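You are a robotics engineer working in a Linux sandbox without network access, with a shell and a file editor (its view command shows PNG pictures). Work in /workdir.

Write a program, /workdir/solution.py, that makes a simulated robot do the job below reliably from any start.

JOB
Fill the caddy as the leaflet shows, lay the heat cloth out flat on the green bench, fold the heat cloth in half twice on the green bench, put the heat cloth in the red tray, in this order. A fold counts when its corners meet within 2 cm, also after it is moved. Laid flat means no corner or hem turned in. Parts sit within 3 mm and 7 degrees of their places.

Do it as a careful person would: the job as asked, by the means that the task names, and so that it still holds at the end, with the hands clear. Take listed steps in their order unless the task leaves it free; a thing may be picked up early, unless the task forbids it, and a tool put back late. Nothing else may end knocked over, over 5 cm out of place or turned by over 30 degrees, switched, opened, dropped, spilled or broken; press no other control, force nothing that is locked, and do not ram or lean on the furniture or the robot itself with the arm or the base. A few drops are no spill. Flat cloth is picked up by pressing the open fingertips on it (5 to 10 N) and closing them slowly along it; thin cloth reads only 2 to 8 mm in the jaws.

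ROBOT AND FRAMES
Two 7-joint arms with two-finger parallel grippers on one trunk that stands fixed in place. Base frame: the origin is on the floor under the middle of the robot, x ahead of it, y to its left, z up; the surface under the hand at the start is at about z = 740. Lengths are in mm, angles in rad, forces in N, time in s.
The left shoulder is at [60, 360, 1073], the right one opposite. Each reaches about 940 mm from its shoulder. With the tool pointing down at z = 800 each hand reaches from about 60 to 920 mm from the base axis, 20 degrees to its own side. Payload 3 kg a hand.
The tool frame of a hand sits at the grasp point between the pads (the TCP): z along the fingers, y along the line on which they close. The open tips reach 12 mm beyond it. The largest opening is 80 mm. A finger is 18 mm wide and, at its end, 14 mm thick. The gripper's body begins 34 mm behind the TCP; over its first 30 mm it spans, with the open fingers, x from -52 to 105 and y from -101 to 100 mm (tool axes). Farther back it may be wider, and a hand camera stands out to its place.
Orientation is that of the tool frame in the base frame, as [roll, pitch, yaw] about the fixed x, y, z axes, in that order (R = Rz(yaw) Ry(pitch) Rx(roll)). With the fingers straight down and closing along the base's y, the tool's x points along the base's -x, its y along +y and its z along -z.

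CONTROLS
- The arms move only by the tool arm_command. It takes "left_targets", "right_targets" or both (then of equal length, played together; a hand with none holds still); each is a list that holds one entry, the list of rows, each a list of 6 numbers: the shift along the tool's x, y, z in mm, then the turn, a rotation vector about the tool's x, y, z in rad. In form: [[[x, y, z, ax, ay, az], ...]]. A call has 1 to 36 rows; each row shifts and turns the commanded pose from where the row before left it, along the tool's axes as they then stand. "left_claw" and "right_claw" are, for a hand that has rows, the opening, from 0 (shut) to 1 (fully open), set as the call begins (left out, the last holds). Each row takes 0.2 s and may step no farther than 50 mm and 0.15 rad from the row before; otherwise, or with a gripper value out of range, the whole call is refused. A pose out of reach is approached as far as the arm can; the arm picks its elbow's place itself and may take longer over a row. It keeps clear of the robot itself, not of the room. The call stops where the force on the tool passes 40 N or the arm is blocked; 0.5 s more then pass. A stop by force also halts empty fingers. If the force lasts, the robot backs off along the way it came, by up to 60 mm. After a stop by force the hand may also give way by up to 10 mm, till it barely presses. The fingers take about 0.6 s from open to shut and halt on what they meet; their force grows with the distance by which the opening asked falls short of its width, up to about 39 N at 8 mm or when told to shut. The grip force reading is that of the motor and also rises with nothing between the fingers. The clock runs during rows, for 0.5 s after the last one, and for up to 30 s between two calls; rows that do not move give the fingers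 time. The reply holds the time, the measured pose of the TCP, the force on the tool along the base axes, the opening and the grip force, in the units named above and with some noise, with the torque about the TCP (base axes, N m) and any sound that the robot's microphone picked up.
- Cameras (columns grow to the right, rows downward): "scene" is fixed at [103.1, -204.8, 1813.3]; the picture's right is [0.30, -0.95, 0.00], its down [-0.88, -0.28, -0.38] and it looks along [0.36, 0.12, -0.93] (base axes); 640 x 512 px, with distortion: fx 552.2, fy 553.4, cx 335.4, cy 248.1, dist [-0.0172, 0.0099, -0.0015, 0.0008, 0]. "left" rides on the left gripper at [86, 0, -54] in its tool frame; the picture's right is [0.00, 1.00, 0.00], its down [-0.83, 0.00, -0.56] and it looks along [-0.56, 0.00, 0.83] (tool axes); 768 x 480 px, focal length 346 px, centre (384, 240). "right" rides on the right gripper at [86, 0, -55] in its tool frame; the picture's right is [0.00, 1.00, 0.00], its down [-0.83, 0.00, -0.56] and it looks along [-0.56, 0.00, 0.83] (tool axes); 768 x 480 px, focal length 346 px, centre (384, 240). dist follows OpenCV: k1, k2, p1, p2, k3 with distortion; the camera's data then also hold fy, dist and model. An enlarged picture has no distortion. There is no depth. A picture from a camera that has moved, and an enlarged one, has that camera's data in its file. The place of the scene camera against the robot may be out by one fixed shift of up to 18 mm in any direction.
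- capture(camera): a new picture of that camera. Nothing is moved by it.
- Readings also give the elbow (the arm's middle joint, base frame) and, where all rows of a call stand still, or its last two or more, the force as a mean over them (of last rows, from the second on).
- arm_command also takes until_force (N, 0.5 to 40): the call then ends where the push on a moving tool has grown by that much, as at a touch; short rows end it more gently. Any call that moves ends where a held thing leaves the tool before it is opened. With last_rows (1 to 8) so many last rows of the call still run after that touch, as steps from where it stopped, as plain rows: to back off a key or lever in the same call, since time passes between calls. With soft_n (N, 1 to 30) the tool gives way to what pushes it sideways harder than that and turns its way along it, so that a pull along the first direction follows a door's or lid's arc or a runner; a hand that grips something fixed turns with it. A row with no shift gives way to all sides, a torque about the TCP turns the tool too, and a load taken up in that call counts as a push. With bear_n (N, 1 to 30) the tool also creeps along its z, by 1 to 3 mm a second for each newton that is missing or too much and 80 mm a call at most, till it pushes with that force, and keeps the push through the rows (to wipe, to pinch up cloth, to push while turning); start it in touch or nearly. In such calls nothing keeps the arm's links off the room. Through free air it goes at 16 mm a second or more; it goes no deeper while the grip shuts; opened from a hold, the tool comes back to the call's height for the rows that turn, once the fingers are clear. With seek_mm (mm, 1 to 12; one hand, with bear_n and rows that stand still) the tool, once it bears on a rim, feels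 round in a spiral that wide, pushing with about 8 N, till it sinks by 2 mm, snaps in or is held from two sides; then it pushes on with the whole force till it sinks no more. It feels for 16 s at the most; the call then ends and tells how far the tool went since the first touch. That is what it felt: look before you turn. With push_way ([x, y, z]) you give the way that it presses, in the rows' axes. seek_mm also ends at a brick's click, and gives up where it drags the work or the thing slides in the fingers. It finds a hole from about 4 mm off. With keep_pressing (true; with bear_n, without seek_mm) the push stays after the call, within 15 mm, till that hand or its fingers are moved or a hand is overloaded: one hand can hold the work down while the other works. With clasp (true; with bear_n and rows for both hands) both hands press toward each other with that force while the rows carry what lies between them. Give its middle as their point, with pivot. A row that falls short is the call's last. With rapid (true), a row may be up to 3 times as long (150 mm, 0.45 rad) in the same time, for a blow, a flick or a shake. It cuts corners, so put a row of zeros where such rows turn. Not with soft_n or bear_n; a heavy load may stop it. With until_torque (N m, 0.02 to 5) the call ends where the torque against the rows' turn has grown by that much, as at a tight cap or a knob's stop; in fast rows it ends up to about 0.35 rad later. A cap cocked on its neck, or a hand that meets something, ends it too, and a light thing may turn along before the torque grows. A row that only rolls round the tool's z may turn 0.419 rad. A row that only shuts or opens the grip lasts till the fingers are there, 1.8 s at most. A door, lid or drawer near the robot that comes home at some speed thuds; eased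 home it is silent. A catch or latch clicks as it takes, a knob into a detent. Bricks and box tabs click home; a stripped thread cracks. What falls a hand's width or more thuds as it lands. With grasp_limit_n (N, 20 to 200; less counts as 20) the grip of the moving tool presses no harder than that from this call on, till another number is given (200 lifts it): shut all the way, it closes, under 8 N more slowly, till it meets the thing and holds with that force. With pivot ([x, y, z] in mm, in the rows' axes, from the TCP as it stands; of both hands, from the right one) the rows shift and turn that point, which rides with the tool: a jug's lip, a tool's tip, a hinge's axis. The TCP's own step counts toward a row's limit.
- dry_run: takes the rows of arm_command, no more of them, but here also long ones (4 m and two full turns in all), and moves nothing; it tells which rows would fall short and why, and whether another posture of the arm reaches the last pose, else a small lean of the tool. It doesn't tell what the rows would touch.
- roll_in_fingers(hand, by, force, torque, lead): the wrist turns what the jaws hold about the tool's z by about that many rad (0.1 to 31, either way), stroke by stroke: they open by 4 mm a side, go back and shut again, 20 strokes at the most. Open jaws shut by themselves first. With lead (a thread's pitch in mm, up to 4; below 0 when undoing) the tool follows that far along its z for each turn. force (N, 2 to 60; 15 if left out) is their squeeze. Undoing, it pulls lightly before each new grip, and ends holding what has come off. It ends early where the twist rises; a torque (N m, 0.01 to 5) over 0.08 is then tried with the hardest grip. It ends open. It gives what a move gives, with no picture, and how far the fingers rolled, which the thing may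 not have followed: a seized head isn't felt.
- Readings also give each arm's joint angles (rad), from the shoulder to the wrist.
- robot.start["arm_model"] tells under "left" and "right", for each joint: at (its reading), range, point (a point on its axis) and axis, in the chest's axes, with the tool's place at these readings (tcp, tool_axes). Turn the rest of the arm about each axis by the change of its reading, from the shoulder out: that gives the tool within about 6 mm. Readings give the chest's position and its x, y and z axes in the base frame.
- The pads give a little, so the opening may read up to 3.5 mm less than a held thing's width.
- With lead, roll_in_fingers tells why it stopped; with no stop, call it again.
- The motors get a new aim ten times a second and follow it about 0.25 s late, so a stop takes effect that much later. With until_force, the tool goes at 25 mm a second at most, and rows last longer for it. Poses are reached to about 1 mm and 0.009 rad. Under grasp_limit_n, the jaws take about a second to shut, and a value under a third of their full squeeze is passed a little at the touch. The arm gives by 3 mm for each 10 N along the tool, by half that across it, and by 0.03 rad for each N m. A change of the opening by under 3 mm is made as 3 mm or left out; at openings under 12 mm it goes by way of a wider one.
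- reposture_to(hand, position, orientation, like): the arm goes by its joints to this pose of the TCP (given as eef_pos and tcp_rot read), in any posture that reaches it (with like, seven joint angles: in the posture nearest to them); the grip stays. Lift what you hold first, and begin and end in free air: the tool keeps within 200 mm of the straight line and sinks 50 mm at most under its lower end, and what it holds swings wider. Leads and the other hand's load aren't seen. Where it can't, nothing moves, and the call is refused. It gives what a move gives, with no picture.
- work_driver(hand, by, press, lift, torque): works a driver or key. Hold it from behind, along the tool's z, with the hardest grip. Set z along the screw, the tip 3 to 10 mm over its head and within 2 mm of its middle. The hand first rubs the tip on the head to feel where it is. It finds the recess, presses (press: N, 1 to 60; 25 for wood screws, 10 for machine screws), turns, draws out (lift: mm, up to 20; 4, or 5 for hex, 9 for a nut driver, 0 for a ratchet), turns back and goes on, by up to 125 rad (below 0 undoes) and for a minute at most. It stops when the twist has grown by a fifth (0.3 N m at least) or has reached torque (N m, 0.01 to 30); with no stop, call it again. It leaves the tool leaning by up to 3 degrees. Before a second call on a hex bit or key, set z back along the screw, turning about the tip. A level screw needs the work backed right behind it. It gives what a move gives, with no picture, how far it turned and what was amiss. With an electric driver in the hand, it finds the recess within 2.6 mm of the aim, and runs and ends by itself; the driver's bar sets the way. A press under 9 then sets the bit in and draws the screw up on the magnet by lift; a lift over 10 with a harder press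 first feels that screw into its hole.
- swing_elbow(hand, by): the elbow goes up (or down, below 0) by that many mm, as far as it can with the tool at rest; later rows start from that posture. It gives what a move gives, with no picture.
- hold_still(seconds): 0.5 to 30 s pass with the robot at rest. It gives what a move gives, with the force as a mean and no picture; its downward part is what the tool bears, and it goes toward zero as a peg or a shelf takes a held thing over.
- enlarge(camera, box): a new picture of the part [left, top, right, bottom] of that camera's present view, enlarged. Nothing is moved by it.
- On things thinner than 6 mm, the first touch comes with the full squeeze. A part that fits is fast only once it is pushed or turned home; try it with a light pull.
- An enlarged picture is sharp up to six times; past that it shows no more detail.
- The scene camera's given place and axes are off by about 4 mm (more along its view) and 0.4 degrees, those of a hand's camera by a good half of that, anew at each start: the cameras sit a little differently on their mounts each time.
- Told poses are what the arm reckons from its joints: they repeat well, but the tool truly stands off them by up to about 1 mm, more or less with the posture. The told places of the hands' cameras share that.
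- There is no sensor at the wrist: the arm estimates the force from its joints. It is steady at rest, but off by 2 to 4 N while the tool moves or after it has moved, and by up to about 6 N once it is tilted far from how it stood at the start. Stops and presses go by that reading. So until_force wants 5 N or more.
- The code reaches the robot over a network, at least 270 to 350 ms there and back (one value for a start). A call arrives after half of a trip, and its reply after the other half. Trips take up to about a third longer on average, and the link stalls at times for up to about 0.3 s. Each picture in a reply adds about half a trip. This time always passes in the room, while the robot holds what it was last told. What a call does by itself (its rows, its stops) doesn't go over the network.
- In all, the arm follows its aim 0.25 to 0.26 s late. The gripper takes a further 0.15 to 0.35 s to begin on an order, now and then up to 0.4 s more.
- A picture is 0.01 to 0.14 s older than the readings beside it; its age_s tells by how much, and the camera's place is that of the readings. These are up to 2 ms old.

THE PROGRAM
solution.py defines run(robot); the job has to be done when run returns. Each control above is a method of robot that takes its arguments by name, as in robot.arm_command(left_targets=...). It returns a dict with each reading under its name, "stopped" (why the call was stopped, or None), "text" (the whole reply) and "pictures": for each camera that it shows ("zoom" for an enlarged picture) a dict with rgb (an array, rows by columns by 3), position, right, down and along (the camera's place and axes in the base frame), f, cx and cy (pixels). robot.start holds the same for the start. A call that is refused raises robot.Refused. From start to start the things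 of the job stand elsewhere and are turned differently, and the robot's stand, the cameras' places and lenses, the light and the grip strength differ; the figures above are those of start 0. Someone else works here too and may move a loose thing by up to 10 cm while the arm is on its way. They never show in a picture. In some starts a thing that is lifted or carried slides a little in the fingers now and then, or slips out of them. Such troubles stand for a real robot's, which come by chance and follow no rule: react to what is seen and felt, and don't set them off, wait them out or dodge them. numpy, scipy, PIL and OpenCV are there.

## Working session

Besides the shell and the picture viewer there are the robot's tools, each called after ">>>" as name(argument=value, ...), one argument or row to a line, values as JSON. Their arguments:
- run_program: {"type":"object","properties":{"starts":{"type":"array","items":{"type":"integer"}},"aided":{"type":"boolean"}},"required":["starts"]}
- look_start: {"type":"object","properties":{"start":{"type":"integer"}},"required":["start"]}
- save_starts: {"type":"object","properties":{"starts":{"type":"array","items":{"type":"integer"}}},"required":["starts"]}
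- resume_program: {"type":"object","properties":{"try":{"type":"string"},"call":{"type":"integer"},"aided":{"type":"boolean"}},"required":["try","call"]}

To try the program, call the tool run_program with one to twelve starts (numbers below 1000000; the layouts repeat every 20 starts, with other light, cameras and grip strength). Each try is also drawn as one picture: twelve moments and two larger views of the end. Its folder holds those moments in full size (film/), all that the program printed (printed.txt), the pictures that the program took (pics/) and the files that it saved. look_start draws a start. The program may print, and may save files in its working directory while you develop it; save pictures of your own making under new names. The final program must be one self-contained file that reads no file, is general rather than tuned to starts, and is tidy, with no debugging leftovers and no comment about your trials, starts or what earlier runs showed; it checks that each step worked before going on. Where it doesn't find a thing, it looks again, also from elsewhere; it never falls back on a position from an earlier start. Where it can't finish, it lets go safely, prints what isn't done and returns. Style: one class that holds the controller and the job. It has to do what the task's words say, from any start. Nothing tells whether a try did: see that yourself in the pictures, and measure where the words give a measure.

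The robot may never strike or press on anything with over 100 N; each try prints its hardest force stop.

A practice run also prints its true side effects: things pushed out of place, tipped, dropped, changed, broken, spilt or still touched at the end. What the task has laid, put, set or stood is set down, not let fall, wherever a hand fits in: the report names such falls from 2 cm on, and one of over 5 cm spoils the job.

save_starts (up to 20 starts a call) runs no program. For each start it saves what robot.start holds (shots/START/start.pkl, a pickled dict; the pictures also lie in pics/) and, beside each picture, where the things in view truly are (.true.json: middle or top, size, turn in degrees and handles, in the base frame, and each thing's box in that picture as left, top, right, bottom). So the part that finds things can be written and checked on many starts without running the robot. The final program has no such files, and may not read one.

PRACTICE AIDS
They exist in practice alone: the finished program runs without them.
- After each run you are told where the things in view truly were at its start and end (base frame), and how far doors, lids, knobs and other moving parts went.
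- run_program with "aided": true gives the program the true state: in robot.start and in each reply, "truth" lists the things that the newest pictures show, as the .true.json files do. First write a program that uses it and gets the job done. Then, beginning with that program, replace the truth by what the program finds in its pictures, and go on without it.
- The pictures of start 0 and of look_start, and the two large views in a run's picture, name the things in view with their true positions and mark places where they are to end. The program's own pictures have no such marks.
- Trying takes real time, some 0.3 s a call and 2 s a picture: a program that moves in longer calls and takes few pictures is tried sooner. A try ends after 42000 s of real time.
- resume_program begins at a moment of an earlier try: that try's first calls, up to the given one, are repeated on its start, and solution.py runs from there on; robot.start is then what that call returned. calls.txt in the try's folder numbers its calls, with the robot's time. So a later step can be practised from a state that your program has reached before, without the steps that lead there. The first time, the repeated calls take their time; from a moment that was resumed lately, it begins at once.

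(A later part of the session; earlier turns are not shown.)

```bash
cd /workdir && cat src/35_cloth_plans.py
```

```text
# ---------------------------------------------------------------- planning for the cloth
# A pinch has a place, an opening, and the direction along which it raises a ridge of cloth.

FINGERTIP = np.array([0.0, 0.0, 12.0])
HANG = 1120.0   # height from which the cloth hangs free
INSET = 25.0    # how far from a corner the fingers take a hem
STAND = 160.0   # x of the front of the robot's own stand


def hem_pinch(cloth, hold, side):
    """The pinch that takes a hold by its hem ahead (side 1) or back (-1). It is worth more on flat cloth.

    One fingertip stands on the bench, and the other draws the hem up against it.
    """
    hem = hold.hems[int(side < 0)]
    inward = across(hem) * side
    place = hold.place + hem * (hold.angle < 125) * (INSET + max(90 - hold.angle, 0) / 3)
    edge = (cloth.outline - place) @ np.transpose([hem, inward])
    place = place + inward * (15 + 18 * hold.deep + edge[(np.abs(edge) < (11, 6)).all(1), 1].min(initial=0))
    under = place + grid((-7, -7), (8, 30), 7).reshape(-1, 2) @ [hem, inward]
    heights = np.where(value_at(cloth, cloth.mask, under) > 0.5, value_at(cloth, cloth.heights, under), 25)
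    return Record(place=place, along=bearing(hem), opening=39 + 3 * hold.deep, roll=0.0 if hold.deep else 2.0 * side, kind='corner' if hold.angle < 125 else 'hem',
                  worth=hold.worth * np.interp(np.percentile(heights, 70), (5, 12, 25), (1, 0.7, 0.3)))


def hand_points(pose):
    """Points on the bulky parts of a hand."""
    body = [(x, y, -z) for x in (-27, 27) for y in range(-100, 101, 25) for z in (35, 100)]
    rest = [(x, 0, -z) for x in (-52, 106) for z in (48, 100)] + [(*point, -180) for point in ring(58, 12)[0]]
    return pose[:3] + orientation(pose).apply(body + rest)


def hands_apart(rows):
    """Whether the hands keep clear of each other in each row of their poses."""
    return all(clearance(one, 80, hand_points(other))[0] > 18 for row in rows for one, other in combinations(row, 2))


def bench_poses(hand, place, yaw, roll, opening, points, liked=0.0):
    """The poses with the fingertips on the bench that are in reach and clear, with their costs.

    The best, with room and near the pitch that is liked, come first.
    """
    poses = np.array([
        pose_with(FINGERTIP, at(place, BENCH + np.abs(np.sin(np.radians([pitch, roll]))) @ (9, opening / 2 + 12)),
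                  tool_pose(place, 0, yaw, pitch, roll)) for pitch in (0, -8, 8, -16, 16, -24, 24, 32)])
    poses = poses[np.maximum(strain(hand, poses), strain(hand, raised(poses, 900))) < 0]
    rooms = clearance(poses, opening, points[norm(points[:, :2] - place) < 300], closing=True) if len(poses) else []
    return sorted(((pose, 0.25 * abs(pose[4] - liked) + 0.7 * max(15 - room, 0))
                   for pose, room in zip(poses, rooms) if room > 5), key=lambda each: each[1])


def bench_pose(*arguments):
    """The best of these poses, or None, with its cost."""
    return next(iter(bench_poses(*arguments)), (None, np.inf))


def air_pose(hand, place, height, yaw, wish=(0, 0)):
    """A pose in the air, with its pitch and roll as near to a wish as the arm's reach allows."""
    leans = sorted(product(range(-40, 41, 10), repeat=2), key=lambda lean: np.hypot(*lean))
    poses = np.array([tool_pose(place, height, yaw, *np.add(wish, lean)) for lean in leans])
    return poses[np.maximum(strain(hand, poses), 0).argmin()]


def room_along(path, opening, points):
    """How near the hand comes to any of the points on its way through the poses."""
    return clearance(np.linspace(path[:-1], path[1:], 8).reshape(-1, 6), opening, points).min()


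def laying_path(hand, place, yaw, back, height, points, pitch=0.0):
    """The slanting way on which a hand lays hanging cloth down at a place, or None if it has no room.

    It is shallow at first, so that the lower hem trails and is not rolled under.
    """
    for end, _ in bench_poses(hand, place, yaw, 0, 54, points, pitch):
        path = np.array([air_pose(hand, place + back * share, 765 + (height - 765) * rise, yaw, end[4:])
                         for share, rise in ((1, 1), (0.92, 0.96), (0.66, 0.85), (0.45, 0.55), (0.22, 0.26))]
                        + [end + np.r_[10 * unit(back), 13, 0, 0, 0], end + (0, 0, 5, 0, 0, 0)])
        if room_along(np.vstack([path, raised(end, 900)]), 36, points) > 10:
            return path
    return None


def facing(station):
    """The poses of hands that face each other at a station: (x, y, height, direction, distance).

    When they are close together, their wrists lean apart.
    """
    x, y, height, angle, span = station
    lean = (np.interp(span, (170, 260), (-12, 0)), 0)
    return {hand: air_pose(hand, (x, y) - heading(angle + yaw) * span / 2, height, angle + yaw, lean)
            for hand, yaw in OUTWARD.items()}


def station_of(poses):
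    left, right = poses['left'], poses['right']
    return np.r_[(left + right)[:3] / 2, wrap(bearing(left - right) - 90), norm((left - right)[:2])]


def swinging_paths(poses, stations):
    """The ways of both hands from their poses through stations. They come to face each other by the first."""
    stations = np.vstack([station_of(poses), stations])
    paths = {hand: [pose] for hand, pose in poses.items()}
    for index, (start, end) in enumerate(zip(stations, stations[1:])):
        count = int(max(norm(end[:3] - start[:3]) / 90, abs(end[3] - start[3]) / 15)) + 1
        for share in np.arange(1, count + 1) / count:
            for hand, pose in facing(start + (end - start) * share).items():
                if index == 0:
                    pose[3:] += (1 - share) * (poses[hand] - facing(start)[hand])[3:]
                paths[hand].append(pose)
    return {hand: np.array(path) for hand, path in paths.items()}


def lifting_paths(poses, square):
    """The ways on which one or both hands lift the cloth from their pinches, till it hangs over the work square."""
    poses = {hand: raised(pose, max(pose[2], 860)) for hand, pose in poses.items()}
    if len(poses) == 1:
        return {hand: np.array([pose, air_pose(hand, (pose[:2] + square[:2]) / 2, 1100, pose[3]),
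                                air_pose(hand, square[:2], 1200, square[2])]) for hand, pose in poses.items()}
    *middle, _, angle, span = station_of(poses)
    span = min(span, max(span - 20, 150))
    return swinging_paths(poses, [(*(middle + square[:2]) / 2, 1050, angle, span), (*square[:2], HANG, square[2], span)])


def pinch_plans(pinches, points):
    """Ways to make one or two pinches, best first: the pose of each hand, its pinch, and a cost."""
    plans = []
    for hands in (['left', 'right'], ['right', 'left']):
        held = dict(zip(hands, pinches))
        if len(held) == 2 and unit(held['left'].place - held['right'].place)[1] < -0.1:
            continue
        options = []
        for hand, pinch in held.items():
            other = held.get(OTHER[hand])
            line = bearing(other.place - pinch.place) if other else pinch.along
            natural = OUTWARD[hand] + wrap(line - OUTWARD[hand]) + wrap(pinch.along - line)
            options.append([
                [(pose, cost + 0.08 * abs(turn) * bool(other) + 4 * (wrap(line - OUTWARD[hand] + 20) / 90) ** 2)
                 for pose, cost in bench_poses(hand, pinch.place, natural + turn, pinch.roll * (-1 if turn else 1),
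                                               pinch.opening, points)] for turn in (0, -180, 180)])
        for leans in product(*options):
            for choice in sorted(product(*leans), key=lambda choice: sum(cost for _, cost in choice)):
                poses, costs = zip(*choice)
                if len(poses) == 1 or clearance(poses[0], 80, hand_points(poses[1]))[0] > 20:
                    plans.append(Record(poses=dict(zip(hands, poses)), pinches=held, cost=sum(costs)))
                    break
    return sorted(plans, key=lambda plan: plan.cost)


def hem_choices(cloth, holds):
    """Pinches at two holds that seem to be on one hem, or else at one hold, with their worth."""
    firsts, seconds = ([(hold, hem_pinch(cloth, hold, side)) for hold in holds] for side in (1, -1))
    choices = [(pinch.worth - 1, [pinch]) for _, pinch in firsts + seconds]
    for (first, one), (second, other) in product(firsts, seconds):
        hem, span = (second.along - first.along) % (2.0 * len(cloth.outline)), norm(second.place - first.place)
        if hem < CLOTH + 50 and norm(other.place - one.place) > 135:
            choices.append((one.worth + other.worth + np.interp(hem / span, (1.3, 1.8), (0.8, 0)) - (first.vain and second.vain)
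                            + np.interp(span, (150, 230, 305, 318, 342, 360), (0, 0.2, 0.25, 0.45, 0.45, -0.4)), [one, other]))
    return choices


def bundle_choices(cloth, holds, released):
    """Pinches that open a bundle which was let go at one or two places, with their worth.

    What trailed farthest is a true corner, and the bundle is hung from that. If it is so long that it has just hung
    from one, it is stretched between that one and a far tip, best at a hem's length.
    """
    line = np.linspace(released[0], released[-1], 9)
    pinches = [(norm(line - hold.place).min(), hem_pinch(cloth, hold, side)) for hold in holds for side in (1, -1)]
    length = max(reach for reach, _ in pinches)
    choices = [(pinch.worth / 2 + (reach - length) / 100 - 0.5, [pinch]) for reach, pinch in pinches]
    for (near, one), (far, other) in product(pinches, repeat=2):
        if len(released) == 1 and length > 355 and near < 70 and far > 255 and other.kind == 'corner':
            choices.append((one.worth / 2 - near / 200 + other.worth + np.interp(far, (330, 390), (0.5, 0)), [one, other]))
    return choices


def spreading_plans(choices, square, points):
    """Ways to make the pinches of one of the choices and lift the cloth, best first."""
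    choices = sorted(choices, key=lambda choice: -choice[0])
    for first in range(0, len(choices), 8):
        plans = [(plan.cost - 70 * worth, plan) for worth, pinches in choices[first:first + 8]
                 for plan in pinch_plans(pinches, points)[:3]]
        for _, plan in sorted(plans, key=lambda each: each[0])[:6]:
            plan.paths = lifting_paths(plan.poses, square)
            if hands_apart(zip(*plan.paths.values())):
                yield plan


def pat(ahead, rise):
    """Stations (ahead, rise) at which shut fingertips come down gently to a rise and stay there a while."""
    return [(ahead, rise + more) for more in (2, 1.1, 0.4, 0, 0, 0)]


def track(place, way, stations):
    """The points, with their heights over the bench, of stations (ahead, rise) from a place on."""
    return np.array([np.r_[place + way * ahead, rise] for ahead, rise in stations])


def smoothing_path(pose, way):
    """The way of shut fingertips that presses a hem flat which was let go at a pose, and draws the cloth taut."""
    stations = [(-10, 22), (-12, 12), (-17, 6)] + pat(-20, 0.7) + [(12, 0.9), (12, 0.9)]
    return pose + np.pad(track(0, way, stations), ((0, 0), (0, 3)))


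def stroking(flaw):
    """The track of shut fingertips that opens what is turned in on top: a light stroke that lingers on its crease."""
    creases = [spot for spot in (-24, -15, -6, 3, 12) if min(flaw.lack, 20) - 30 < spot < flaw.lack - 3]
    pats = [station for spot in creases for station in pat(spot, 1.4) + [(spot, 3.4)]]
    return track(flaw.place, flaw.way, [(-flaw.lack - 30, 3.4)] + pats + [(flaw.lack + 14, 3.4)])


def pressing(flaw):
    """The track of shut fingertips that draws out a tent or a pleat, which would roll under if stroked.

    The ridge of a tent is pressed inward and down, first beside the flaw, where it is more open.
    """
    if flaw.lack >= 20:
        return track(flaw.place, flaw.way, [(-20, 12)] + pat(-20, 0.5) + [(min(flaw.lack, 40) - 18, 0.5)])
    ridge, height = min(1.2 * flaw.lack - 18, 0), max(flaw.height, 8)
    press = [(ridge, height + 6), (ridge - 1, height), (0.3 * ridge - 12, 0.55 * height)] + pat(-17, 0.7)
    pull = [(flaw.lack * share - 17, 0.9) for share in (0.25, 0.5, 0.75, 1, 1, 1)]
    return np.vstack([track(flaw.place + flaw.hem * 24, flaw.way, press + [(-17, height + 6)]),
                      track(flaw.place, flaw.way, press + pull)])


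def rubbing_plans(cloth, spots, way, points):
    """Ways to lead shut fingertips along a track, best first. Where it can, the other hand pins an open cloth."""
    inside = cloth.cells[grown(cloth.mask, -20)]
    pins = [(inside[norm(inside - spots[0, :2] + turned(way, turn) * distance).argmin()], abs(turn) / 5)
            for turn, distance in product((0, -35, 35), (170, 230)) if cloth.share > 0.7]
    plans = []
    for pin, cost in pins + [(None, 100)]:
        tips = [Record(place=spot, along=bearing(way * side), opening=0, roll=0.0, kind='rub')
                for spot, side in ((spots[-1, :2], -1), (pin, 1)) if spot is not None]
        for plan in pinch_plans(tips, points)[:3]:
            plan.hand, *others = plan.poses
            plan.track = plan.poses[plan.hand] + np.pad(spots - at(spots[-1], 0), ((0, 0), (0, 3)))
            start = plan.poses[plan.hand] = plan.track[0] + (0, 0, 1.2, 0, 0, 0)
            plan.cost += cost
            if clearance(start, 0, points)[0] > 5 and all(
                    clearance(start, 0, hand_points(plan.poses[other]))[0] > 20 for other in others):
                plans.append(plan)
    return sorted(plans, key=lambda plan: plan.cost)


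def halving_paths(poses, place):
    """Each hand's way to lift the cloth, lay it at a pose, and press the new crease forward and flat.

    The way down is shallow at first, so that the hems trail, and then drags the layers no more.
    """
    stations = [(-240, 196), (-240, 171), (-82, 110), (-38, 60), (-7, 20), (0, 7),
                (2, 26), (4, 18), (11, 13), (16, 8), (19, 2), (19, 2), (19, 2), (19, 9)]
    left, right = poses['left'], poses['right']
    middle, turn = (left + right)[:2] / 2, wrap(place[2] + 90 - bearing(left - right), 180)
    return {hand: np.array([pose + (0, 0, 196, 0, 0, 0)] + [
        np.r_[placed((65 + ahead, 0), place) + turned(pose[:2] - middle, turn), pose[2:] + (rise, turn, 0, 0)]
        for ahead, rise in stations]) for hand, pose in poses.items()}


def ridge_pinch(middle, inward):
    """The pinch that raises a ridge square to a hem."""
    return Record(place=middle + inward * 15, along=bearing(inward), kind='fold', opening=45, roll=0.0)


def halving_plans(middles, held, room_at, points):
    """Ways to pinch both ends of a middle line of the flat cloth and lay it folded at a place, best first.

    The half toward the way held, whose hem the fingers have bent down, is best on top.
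    """
    area = np.vstack([ring(1.0, 40, square=True)[0], (0, 0)]) * (CLOTH / 4 + 45, CLOTH / 2) - (45, 0)
    plans = [plan for ends in (middles[::2], middles[1::2])
             for plan in pinch_plans([ridge_pinch(end, unit(other - end)) for end, other in (ends, ends[::-1])], points)]
    for plan in sorted(plans, key=lambda plan: plan.cost):
        facing_angle = bearing(plan.poses['left'] - plan.poses['right']) - 90
        sides = (0, 180) if heading(facing_angle) @ held < 0.5 else (180, 0)
        angles = facing_angle + np.add.outer(sides, (0, -20, 20, -45, 45, -70, 70, 90)).ravel()
        ways = ((place, halving_paths(plan.poses, place)) for place in resting_places(room_at, area, angles, (500, -70)))
        free = ((place, paths) for place, paths in ways if all(
            strain(hand, path).max() < 0 and room_along(path[2:7], 40, points) > 10 for hand, path in paths.items()))
        for place, paths in islice(free, 4):
            turn = wrap(place[2] - facing_angle, 180)
            yield Record(**vars(plan), place=place, paths=paths, turn=turn, below=place[2] - turn)


def drawing_track(edge, descent, run, turn):
    """Stations (x, y, rise, direction, tilt) that draw a hanging cloth up over the bench's edge at a pose.

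    After a descent (ahead, rise, tilt) they run across the bench and turn, with the cloth trailing like a cart.
    """
    skew, turns = 55 * np.sign(turn), np.linspace(0, turn, 8)
    arc = (run, 0) - 183 * np.sign(turn) * across(heading(skew + turns) - heading(skew))
    stations = np.array([(ahead, 0, rise, 0, tilt) for ahead, rise, tilt in descent + [(140, 16, 0)]]
                        + [(*place, 28, angle, 0) for place, angle in zip(arc, turns)]
                        + [(*arc[-1] + heading(turn) * 6, 27, turn, 0)])
    return np.column_stack([placed(stations[:, :2], edge), stations[:, 2:] + (0, edge[2], 0)])


def drawing_tracks(bench, tray, room_at):
    """Tracks over an edge of the bench that end with the cloth pointing at the tray, with their costs.

    Where the robot's stand leaves no room at the front edge, they go over the right one.
    There the hand tilts, so as to reach out under the hand rail.
    """
    front, right = bench.min(0)
    if front - STAND > 100:
        out = -min(60, (front - STAND) / 2)
        descent = [(out, 265, 0), (out, 31, 0), (out + 15, 16, 0), (20, 16, 0)]
        tracks = [(-0.05 * beside - 0.5 * turn - 0.3 * run, drawing_track((front, tray[1] + beside, 0), descent, run, -turn))
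                  for beside, turn in ((400, 70), (370, 70), (345, 65), (330, 60), (315, 55), (300, 50)) for run in (325, 295, 265)]
    else:
        descent = [(130, 265, 0), (50, 255, 80), (-58, 240, 80), (-58, 178, 80), (-100, 140, 60), (-80, 80, 38),
                   (-45, 35, 24), (-10, 22, 18), (50, 16, 0)]
        tracks = [(-0.1 * behind - 0.5 * turn - 0.1 * run, drawing_track((tray[0] + behind, right, 90), descent, run, turn))
                  for behind in (320, 290, 260) for run, turn in ((505, 110), (470, 110), (450, 100), (420, 90))]
    diamond = turned(ring(CLOTH / 4, 16, square=True)[0], 45) - (100, 0)
    return [(cost + max(10 - min(room_at(placed(diamond, pose)).min() for pose in track[-10:, [0, 1, 3]]), 0), track)
            for cost, track in tracks]


def drawing(track, yaw, side, lean):
    """The poses of a hand along a track, and those that then bend the held corner up into a fin.

    The new crease faces a twist to the left of the way, and for the fin the hand turns to that.
    """
    end, angle, twist = track[-1, :2], track[-1, 3], 45 * side * np.sign(yaw)
    leans = Rotation.from_euler('YZY', [(tilt, yaw, (45 - lean) * side) for tilt in track[:, 4]], degrees=True)
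    lay = np.array([pose_with(FINGERTIP, at(place, BENCH + rise), tool_pose(place, 0, *angles + (direction, 0, 0)))
                    for (*place, rise, direction, _), angles in zip(track, leans.as_euler('ZYX', degrees=True))])
    bend = np.array([pose_with(FINGERTIP, at(end + heading(angle + twist) * ahead, BENCH + rise),
                               lay[-1] + np.r_[0, 0, 0, twist, -45 * side, 0] * share)
                     for ahead, rise, share in ((4, 17, 0.25), (8, 10.4, 0.5), (8, 9.4, 0.75), (8, 8.4, 1), (5, 7.4, 1))])
    return Record(lay=lay, bend=bend, twist=twist, place=np.r_[end - heading(angle) * 88, angle])


def quartering_plans(middle, inward, tracks, points):
    """Ways for the right hand to take a halved cloth by the middle of its crease and lead it along a track, best first.

    The hand begins with a lean away from the cloth, and turns by 45 degrees as it rises. So the cloth hangs flat,
    folded again, with all its corners lowest. Drawn over an edge, its layers stay taut and do not shift on each other.
    """
    spot, plans = middle + inward * 17, []
    for lean, side, turns in product((22, 11, 33, 0), (1, -1), (-360, 0, 360)):
        pinch = pose_with(FINGERTIP, at(spot, BENCH + 3.4), tool_pose(spot, 0, bearing(inward * side) + turns, -lean * side))
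        lift = pinch + [np.r_[inward * 30, 120, 0, 10 * side, 0], np.r_[inward * 140, 265, 0, 45 * side, 0]]
        if strain('right', np.vstack([pinch, raised(pinch, 900), lift])).max() > 0 or clearance(pinch, 42, points)[0] < 8:
            continue
        for (cost, track), yaw in product(tracks, (-90, 90)):
            way = drawing(track, yaw, side, lean)
            path = np.vstack([lift, way.lay, way.bend])
            slack = -strain('right', np.vstack([pinch, path])).max()
            cost += abs(way.lay[0, 3] - pinch[3]) / 20 + 2 * abs(lean - 22) - min(slack, 40) / 2 + 20 * side
            if slack > 0:
                plans.append(Record(**vars(way), poses={'right': pinch}, paths={'right': path}, cost=cost,
                                    pinches={'right': Record(place=spot, along=bearing(inward), opening=42)}))
    return (plan for plan in sorted(plans, key=lambda plan: plan.cost)
            if room_along(np.vstack([plan.lay[-12:], plan.bend[1::3]]), 30, points) > 10)


def stowing_path(grip, angle, tray):
    """The way on which a hand draws the folded cloth, whose diagonal has an angle, square into the tray.

    The cloth trails like a cart, and the hand turns with it. It never hangs, so its layers stay together.
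    """
    knots = np.repeat(grip[:2] + grid((-240, -240), (241, 241), 20).reshape(-1, 2), 4, 0)
    corners = tray[2] + np.resize([-135, -45, 45, 135], len(knots))
    shares = np.linspace(0, 1, 21)[:, None, None]
    points = (1 - shares) ** 2 * grip[:2] + 2 * shares * (1 - shares) * knots + shares ** 2 * (tray[:2] + heading(corners) * 80)
    steps, turns, skews = np.diff(points, axis=0), [0 * corners], []
    for step in steps:
        skews.append(wrap(bearing(step.T) - angle - turns[-1]))
        turns.append(turns[-1] + np.degrees(np.sin(np.radians(skews[-1])) * norm(step) / 150))
    rises = np.minimum(3 + norm(points - grip[:2]), 60)
    paths = grip + np.dstack([points - grip[:2], rises, turns, 0 * points])
    costs = (np.abs(wrap(angle + turns[-1] - corners)) + 0.15 * np.abs(skews).max(0) + 0.02 * norm(steps).sum(0)
             + np.maximum(strain('right', paths.reshape(-1, 6)), 0).reshape(rises.shape).max(0))
    path = paths[1:, costs.argmin()]
    return np.vstack([path, path[-1] + np.r_[heading(corners[costs.argmin()]) * 22, -54, 0, 0, 0]])


def stowing_plans(foot, outward, angle, tray):
    """Ways for the right hand to take the folded cloth by a fin, and to draw it into the tray, best first."""
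    plans = []
    for turn in range(-450, 451, 180):
        grip = tool_pose(foot, BENCH + 17.5, bearing(outward) + turn)
        start, path = grip + np.r_[outward * 12, -1.5, 0, 0, 0], stowing_path(grip, angle, tray)
        if clearance(start, 36, tray_points(tray))[0] > 2:
            plans.append(Record(poses={'right': start}, paths={'right': path}, grip=grip,
                                pinches={'right': Record(place=foot, along=bearing(outward) + 90, opening=36)},
                                cost=strain('right', path).max() + 0.3 * np.abs(path[:, 3] - 45).max()))
    return sorted(plans, key=lambda plan: plan.cost)[:2]


def resting_places(room_at, area, angles, wish):
    """Poses near a wish at which the points of an area have room, best first; early angles are liked better."""
    centres = grid((310, -330), (800, 200), 20).reshape(-1, 2)
    found = []
    for rank, angle in enumerate(angles):
        room = room_at(centres[:, None] + turned(area, angle)).min(1)
        costs = 0.1 * norm(centres - wish) + 2 * rank + np.interp(room, (-200, 15, 35, 70), (700, 40, 8, 0))
        found += [(cost, np.append(centre, angle)) for cost, centre in zip(costs, centres)]
    return [pose for _, pose in sorted(found, key=lambda each: each[0])[:250]]


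def work_square(room_at, points):
    """The pose at which the spread cloth has most room while both hands reach its corners."""
    centres = grid((330, -330), (800, 200), 10).reshape(-1, 2)
    area = np.vstack([ring(1.0, 56, square=True)[0], grid((-1, -1), (1.1, 1.1), 0.4).reshape(-1, 2)]) * CLOTH / 2
    spots = {hand: np.array([(-1, y), (1, y)]) * (CLOTH / 2 - INSET) for hand, y in (('left', 1), ('right', -1))}
    found = []
    for angle in range(-30, 31, 5):
        room = room_at(centres[:, None] + turned(area, angle)).min(1)
        cost = 0.2 * abs(angle) + np.interp(room, (-200, 15, 35, 70), (700, 25, 5, 0))
        for hand, corners in spots.items():
            level = norm(centres[:, None] + turned(corners, angle) - SHOULDERS[hand][:2])
            cost += 0.15 * np.maximum(level.max(1) - 680, 0) + 0.15 * np.maximum(350 - level.min(1), 0)
        found += [(cost[index], np.append(centres[index], angle)) for index in np.argsort(cost)[:40]]

    def full_cost(candidate):
        cost, pose = candidate
        return cost + sum(min(bench_pose(hand, place, OUTWARD[hand] + pose[2], 0, 40, points)[1], 40)
                          for hand, corners in spots.items() for place in placed(corners, pose))

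    return min(sorted(found, key=lambda candidate: candidate[0])[:200], key=full_cost)[1]
```

```bash
cd /workdir && cat src/40_control.py src/20_hand.py
```

```text
class Unfinished(Exception):
    """A step of the job could not be done."""


class Job:
    """The controller of both arms, and the job that it does with them."""

    def __init__(self, robot):
        self.robot = robot
        self.readings = robot.hold_still(seconds=0.5)
        self.cameras = {hand: self.camera_on(hand) for hand in SHOULDERS}
        self.parking = {'left': tool_pose((400, 330), 1080, -40), 'right': tool_pose((400, -350), 1080, 20)}
        self.bench = self.leaflet = self.tray = self.tray_home = self.caddy = self.covered = self.square = None
        self.held = None   # the part that was last taken
        self.loose = []    # parts that stand on the bench
        self.seated = []   # parts that stand in the caddy
        self.failures = []  # poses of parts, and of the tool, at which a part could not be taken
        self.avoided = []  # places at which a pinch caught no cloth, or did no good
        self.released = []  # places at which the cloth was last let go

    # ------------------------------------------------------------ moving

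    def pose(self, hand):
        """The tool's pose, with its yaw counted on through the turns that the wrist has made."""
        turn = Rotation.from_euler('xyz', self.readings[hand + '_tcp_rot']) * DOWN.inv()
        pose = np.r_[self.readings[hand + '_eef_pos'], turn.as_euler('ZYX', degrees=True)]
        twist = np.degrees(self.readings[hand + '_joint angles'][6]) * (1 if hand == 'left' else -1)
        rough = bearing(wrist_offset(hand, pose)) + twist
        pose[3] = rough + wrap(pose[3] - rough)
        return pose

    def poses(self):
        return {hand: self.pose(hand) for hand in SHOULDERS}

    def width(self, hand):
        return self.readings[hand + '_gripper_width']

    def force(self, hand):
        return np.array(self.readings[hand + '_wrist_force'])

    def steps(self, paths, step):
        """The hands' common way through their paths, as poses by row and hand. All end together."""
        ways = [np.vstack([self.pose(hand), path]) for hand, path in paths.items()]
        corners = np.stack([np.pad(way, ((max(map(len, ways)) - len(way), 0), (0, 0)), 'edge') for way in ways], 1)
        poses = [corners[0]]
        for start, end in zip(corners, corners[1:]):
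            turn = (orientation(start).inv() * orientation(start + (end - start) / 100)).magnitude() * 100
            count = max(norm(end[:, :3] - start[:, :3]).max() / step, turn.max() / 0.14, 0.5)
            poses.extend(np.linspace(start, end, int(np.ceil(count)) + 1)[1:])
        return np.array(poses)

    def move(self, paths, step=48.0, opening=None, rest=0, **options):
        """Lead each hand through its pose or list of poses. False if stopped or left short."""
        poses = self.steps(paths, step)
        poses = np.concatenate([poses] + [poses[-1:]] * rest)
        for first in range(0, len(poses) - 1, 36):
            command = dict(options)
            for index, hand in enumerate(paths):
                command[hand + '_targets'] = [rows_between(poses[first:first + 37, index])]
                if opening is not None:
                    command[hand + '_claw'] = (opening[hand] if isinstance(opening, dict) else opening) / 80
            self.readings = self.robot.arm_command(**command)
            goals = poses[first:first + 37][-1]
            missed = max(norm(self.pose(hand)[:3] - goal[:3]) for hand, goal in zip(paths, goals))
            if self.readings['stopped'] or missed > 12:
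                return False
        return True

    def grip(self, hands, opening, rows=1, **options):
        """Set the opening of hands that stand still, or with None keep it."""
        for hand in hands:
            options[hand + '_targets'] = [[[0.0] * 6] * rows]
            if opening is not None:
                options[hand + '_claw'] = opening / 80
        self.readings = self.robot.arm_command(**options)

    def can_follow(self, paths):
        """Whether the arms can go along these paths from where they are."""
        poses = self.steps(paths, 48.0)
        poses = poses[np.unique(np.linspace(0, len(poses) - 1, 37).astype(int))]
        rows = {hand + '_targets': [rows_between(poses[:, index])] for index, hand in enumerate(paths)}
        try:
            return 'every row is in reach' in self.robot.dry_run(**rows)['text']
        except self.robot.Refused:
            return False

    def way(self, hand, start, goal, height):
        """Poses that lead up to a height at least, across within reach, and down to a goal."""
        def slow_climb(pose, top):  # among the things on the bench the rows are short
            return [raised(pose, level) for level in np.arange(pose[2] + 22, min(top - 10, 930), 22)]

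        ends = raised([start, goal], 0)
        ends[:, 2] = np.maximum([start[2], goal[2]], height)
        count = 2 + int(max(norm(ends[1, :3] - ends[0, :3]) / 44, np.abs(ends[1, 3:] - ends[0, 3:]).sum() / 7.8))
        level = within_reach(hand, np.linspace(*ends, count))
        if self.leaflet is not None and height < LEAFLET_TOP + 40:
            if clearance(level, 60, leaflet_points(self.leaflet)).min() < 15:
                return self.way(hand, start, goal, height + 30)
        return np.vstack(slow_climb(start, ends[0, 2]) + [level] + slow_climb(goal, ends[1, 2])[::-1] + [goal])

    def travel(self, hand, goal, height, opening=None):
        """Go to a pose over the top of things, and come to rest there."""
        return self.move({hand: self.way(hand, self.pose(hand), goal, height)}, opening=opening, rest=1)

    def reach(self, hand, goal, height, opening=None):
        """Travel with an empty hand. Where the arm jams, give it its usual posture, then the other arm too."""
        for jammed in ([], [hand], [OTHER[hand], hand]):
            for arm in jammed:
                self.reset_posture(arm)
            if self.travel(hand, goal, height, opening):
                return
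        raise Unfinished(f'the {hand} hand cannot get to {np.round(goal[:3])}')

    def reset_posture(self, hand):
        self.move({hand: within_reach(hand, raised([self.pose(hand)], max(self.pose(hand)[2], 1090)))})
        home = tool_pose(SHOULDERS[hand] + (400, 0, 0), 1120)
        with suppress(self.robot.Refused):
            self.readings = self.robot.reposture_to(
                hand=hand, position=home[:3].tolist(), orientation=orientation(home).as_euler('xyz').tolist(),
                like=[0.1, 0.0, 0.1, 2.2, 0.0, 1.0, 0.2])

    # ------------------------------------------------------------ looking

    def tool(self, hand):
        return self.pose(hand)[:3], orientation(self.pose(hand))

    def camera_on(self, hand):
        """How a hand's camera sits on its tool."""
        view = make_view(self.robot.capture(camera=hand)['pictures'][hand], self.tool(hand), self.width(hand))
        tcp, turn = self.tool(hand)
        return Record(offset=turn.inv().apply(view.position - tcp), axes=turn.inv().as_matrix() @ view.axes,
                      focal=view.focal, centre=view.centre, size=np.array(view.rgb.shape[1::-1]),
                      error=np.zeros(6), cast=None)

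    def look(self, hand, target=None, half=0.0):
        """A view of a hand's camera: all of it, or enlarged to a half width around a target."""
        camera, (tcp, turn) = self.cameras[hand], self.tool(hand)
        if target is None:
            picture = self.robot.capture(camera=hand)['pictures'][hand]
        else:
            local = (turn.inv().apply(target - tcp) - camera.offset) @ camera.axes
            size = np.minimum(camera.size * half * camera.focal / local[2] / camera.size[1], camera.size / 2)
            middle = np.clip(camera.centre + camera.focal * local[:2] / local[2], size, camera.size - size)
            frame = np.r_[middle - size, middle + size].round().astype(int).tolist()
            picture = self.robot.enlarge(camera=hand, box=frame)['pictures']['zoom']
        view = make_view(picture, (tcp, turn), self.width(hand))
        view.cast = camera.cast
        mount(view, camera.error)
        return view

    def look_from(self, place, height, pitch=34.0, yaw=0.0, target=None, half=0.0, hand='left'):
        """A view with a hand's camera at a place; a pitch of 34 makes it look straight down."""
        if not self.has_cloth(OTHER[hand]):
            self.park(OTHER[hand])
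        pose = pose_with(self.cameras[hand].offset, at(place, height), tool_pose(place, 0, yaw, pitch))
        self.reach(hand, within_reach(hand, pose[None])[0], min(pose[2], 1060), opening=80)
        return self.look(hand, target, half)

    def park(self, hand):
        """Take a hand out of the way; first straight away from the other one, if that is near."""
        pose, away = self.pose(hand), self.pose(hand)[:3] - self.pose(OTHER[hand])[:3]
        if norm(pose[:3] - self.parking[hand][:3]) > 20:
            if norm(away) < 230:
                aside = pose + np.r_[unit(away[:2]) * 100, 0, 0.4 * (OUTWARD[hand] - pose[3]), 0, 0]
                self.travel(hand, raised(aside, max(pose[2], 930)), 930)
            self.reach(hand, self.parking[hand], 1000, opening=80)
            self.raise_elbow(hand)

    def raise_elbow(self, hand):
        if self.readings[hand + '_elbow'][2] < 1320:
            self.note('swing', hand, self.readings[hand + '_elbow'])
            with suppress(self.robot.Refused):
                self.readings = self.robot.swing_elbow(hand=hand, by=1400 - self.readings[hand + '_elbow'][2])
            self.note('swung', self.readings[hand + '_elbow'])

    def things(self, but=None):
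        """Points on each thing that rises high above the bench."""
        return ([caddy_points(self.caddy), leaflet_points(self.leaflet)]
                + [part_points(part.name, part.pose) for part in self.loose if part is not but]
                + [part_points(part.name, self.hole_pose(part.hole), HOLE_FLOOR) for part in self.seated])

    def obstacles(self, but=None):
        return np.vstack(self.things(but) + [tray_points(self.tray)])


# ---------------------------------------------------------------- the hand and its ways
# A tool pose is (x, y, z, yaw, pitch, roll). With all angles zero the fingers point down, close
# along y, and the camera is on the robot's side. Pitch leans the wrist away from the camera.

DOWN = Rotation.from_euler('y', 180, degrees=True)
SHOULDERS = {'left': np.array([60.0, 360.0, 1073.0]), 'right': np.array([60.0, -360.0, 1073.0])}
OTHER = {'left': 'right', 'right': 'left'}
WRIST_REACH = (292.0, 768.0)
OUTWARD = {'left': -90.0, 'right': 90.0}  # yaws at which the hands face each other, cameras outward
LOOKING = {'left': 70.0, 'right': -70.0}  # yaws at which the cameras reach farthest across the bench
LEAFLET_TOP = BENCH + 265
CARRY = HOLE_FLOOR + TUBE.height + 28  # height at which the foot of a part clears all others


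def orientation(poses):
    return Rotation.from_euler('ZYX', np.asarray(poses, float)[..., 3:], degrees=True) * DOWN


def tool_pose(place, height, yaw=0.0, pitch=0.0, roll=0.0):
    return np.array([place[0], place[1], height, yaw, pitch, roll], float)


def raised(poses, height):
    poses = np.array(poses, float)
    poses[..., 2] = height
    return poses


def pose_with(point, place, pose):
    """The pose, shifted so that a point of the tool's frame comes to a place."""
    return np.r_[place - orientation(pose).apply(point), pose[3:]]


def rows_between(poses):
    """The rows of a command that leads through the poses."""
    turns = orientation(poses)
    back = turns[:-1].inv()
    return np.hstack([back.apply(np.diff(poses[:, :3], axis=0)), (back * turns[1:]).as_rotvec()]).tolist()


def wrist_offset(hand, poses):
    """From the shoulder to the wrist."""
    return poses[..., :3] - 210 * orientation(poses).apply(UP) - SHOULDERS[hand]


def strain(hand, poses):
    """How far poses go beyond the arm's easy range, in mm of reach or degrees of twist."""
    offset = wrist_offset(hand, poses)
    twist = (poses[..., 3] - bearing(offset.T)) * (1 if hand == 'left' else -1)
    return np.max([WRIST_REACH[0] - norm(offset), norm(offset) - WRIST_REACH[1], -200 - twist, twist - 110], 0)


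def within_reach(hand, poses):
    """The poses, shifted toward or away from the shoulder as far as the arm needs it."""
    offset = wrist_offset(hand, poses)
    low, high = (np.sqrt(np.maximum(limit ** 2 - offset[:, 2] ** 2, 0)) for limit in WRIST_REACH)
    level = norm(offset[:, :2])
    poses = poses.copy()
    poses[:, :2] += unit(offset[:, :2]) * (np.clip(level, low, high) - level)[:, None]
    return poses


def clearance(poses, opening, points, closing=False):
    """For each pose, how near the hand comes to any of the points; negative where it covers one."""
    half, inner = opening / 2, -1e3 if closing else opening / 2
    boxes = np.array([  # spans along the tool's x, sideways from its middle, and behind the TCP
        (-9, 9, inner, half + 14, -12, 6), (-9, 9, inner, half + 17, 6, 12), (-9, 9, inner, half + 21, 12, 17),
        (-10, 10, inner, half + 26, 17, 35), (-21, 21, -1e3, 101, 34, 100), (-27, 27, -1e3, 101, 55, 100),
        (-52, 0, -1e3, 17, 44, 100), (0, 80, -1e3, 17, 69, 100), (75, 106, -1e3, 16, 49, 100),
        (-58, 58, -1e3, 58, 100, 280)], np.float32)
    poses = np.atleast_2d(poses)
    nearest = np.full(len(poses), 60.0)
    for index, (pose, axes) in enumerate(zip(poses, orientation(poses).as_matrix())):
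        local = ((points - pose[:3]) @ axes * (1, 1, -1)).astype(np.float32)
        local[:, 1] = np.abs(local[:, 1])
        local = local[(np.abs(local[:, :2]).max(1) < 150) & (local[:, 2] > -50), None]
        if len(local):
            outside = np.maximum(boxes[:, ::2] - local, local - boxes[:, 1::2])
            nearest[index] = (norm(np.maximum(outside, 0)) + np.minimum(outside.max(-1), 0)).min()
    return nearest


def part_points(name, pose, foot=BENCH):
    """Points on the surface of an upright part."""
    part = PARTS[name]
    rim = placed(ring(part.radius, 16, part.square)[0], pose)
    top = part.height if name in TUBE_COLOURS else part.band[1]
    layers = [at(rim, foot + height) for height in np.arange(top, 20, -9)]
    return np.vstack(layers + [at([pose] * 3, foot + np.linspace(top, part.height, 3))])


def caddy_points(pose):
    return at(placed(grid((-85, -55), (86, 56), 10).reshape(-1, 2), pose), CADDY_TOP)


def leaflet_points(pose):
    points = grid((0, -216), (193, 217), 12).reshape(-1, 2)
    heights = np.interp(points[:, 0], (0, 136, 160, 193), (BENCH + 15, LEAFLET_TOP, LEAFLET_TOP, BENCH + 15))
    return at(placed(points, pose), heights)


def tray_points(pose):
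    return at(placed(ring(115, 80, square=True)[0], pose), BENCH + 30)


def grip_options(name, pose, height, pitch, shift, opening, points):
    """The tool poses within reach that hold a standing part, with the room that each leaves."""
    yaws = pose[2] + np.arange(-450, 451, 90 if PARTS[name].square else 5)
    poses = np.column_stack([at(pose[:2] + heading(yaws) * shift, height), yaws, 0 * yaws + pitch, 0 * yaws])
    strains = np.maximum(strain('left', poses), strain('left', poses + (0, 0, 70, 0, 0, 0)))
    poses, strains = poses[strains < 0], strains[strains < 0]
    room = clearance(poses, opening, points[norm(points[:, :2] - pose[:2]) < 230]) if len(poses) else strains
    return poses, room, 0.02 * np.maximum(strains + 30, 0)


def plan_transfers(name, start, goal, floor, points):
    """Ways to take a part from one pose to another, best first.

    The hand keeps its lean, so that the part stays upright. A deep grip holds best; where neighbours
    leave no room for it, it is higher or off centre, or ends a little above the floor of the hole.
    """
    part = PARTS[name]
    shifts, drops = ((0, -4, 4), (0, 6, 12, 16) if floor > BENCH else (0,)) if part.square else ((0,), (0,))
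    plans = []
    for grip, pitch, shift, drop in product(part.grips, range(-30, 31, 10), shifts, drops):
        base = 0.15 * (grip - part.grips[0]) + max(0.04 * pitch, -0.08 * pitch) + 0.2 * abs(shift) + 0.13 * drop
        if len(plans) >= 8 and base > sorted(plan.cost for plan in plans)[7]:
            continue
        picks, pick_room, pick_cost = grip_options(name, start, BENCH + grip, pitch, shift,
                                                   2 * part.radius + 14, points)
        places, room, cost = grip_options(name, goal, floor + drop + grip, pitch, shift, 2 * part.radius + 3, points)
        pick_cost = pick_cost + 0.06 * np.maximum(12 - pick_room, 0) ** 2 + 1e3 * (pick_room < 2)
        cost = cost + 0.25 * np.maximum(3 - room, 0) ** 2 + 1e3 * (room < -4)
        costs = base + pick_cost[:, None] + cost + 0.003 * np.abs(picks[:, 3:4] - places[:, 3])
        if costs.size and costs.min() < 1e3:
            pick, place = np.unravel_index(costs.argmin(), costs.shape)
            plans.append(Record(pick=picks[pick], place=places[place], shift=shift, drop=drop, cost=costs.min(),
                                carry=CARRY + grip))
    return sorted(plans, key=lambda plan: plan.cost)[:8]


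def plan_rightings(name, pose, points, skews=(0, -40, 40)):
    """Ways to grip a part that lies, best first, each with the pitch at which the hand sets it down.

    A hand that leans far enough can stand the part up; the arm does that best with a lean to its side.
    Otherwise it only takes the part to a better place. Fingers that close askew turn the part their way.
    """
    part = PARTS[name]
    middle, plans = part.band[1] / 2, []
    for turn, pitch, share, skew in product(range(-540, 541, 180), (-27, -14, 0, 15, 30, 50), (0.45, 0.6, 0.75), skews):
        place = placed((2 * middle * share - middle, 0), pose)
        pick = tool_pose(place, BENCH + 17 - 2 * (pitch == 0), pose[2] + turn + skew, pitch)
        upright = not skew and pitch == (-27 if turn % 360 else 50) and 2 * middle * share > 36
        twist = abs(pick[3] - bearing(place - SHOULDERS['left'][:2]) + 60)
        if strain('left', raised([pick] * 2, (pick[2], 960))).max() > 0 or (abs(pitch) > 20 and twist > 80):
            continue
        opening = 2 * part.radius + (34 if skew else 16)
        room = clearance(pick, opening, points)[0]
        if room > 2:
            foot = at(placed((-middle, 0), pose), BENCH + part.radius) if upright else at(place, BENCH)
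            cost = 0.1 * abs(2 * middle * share - 65) + 0.02 * twist + 0.4 * abs(skew) - min(room, 12) - 8 * upright
            plans.append(Record(pick=pick, opening=opening, foot=foot, upright=upright, turn=turn, cost=cost,
                                pitch=pitch + upright * (90 if turn % 360 else -90)))
    return sorted(plans, key=lambda plan: plan.cost)[:8]
```

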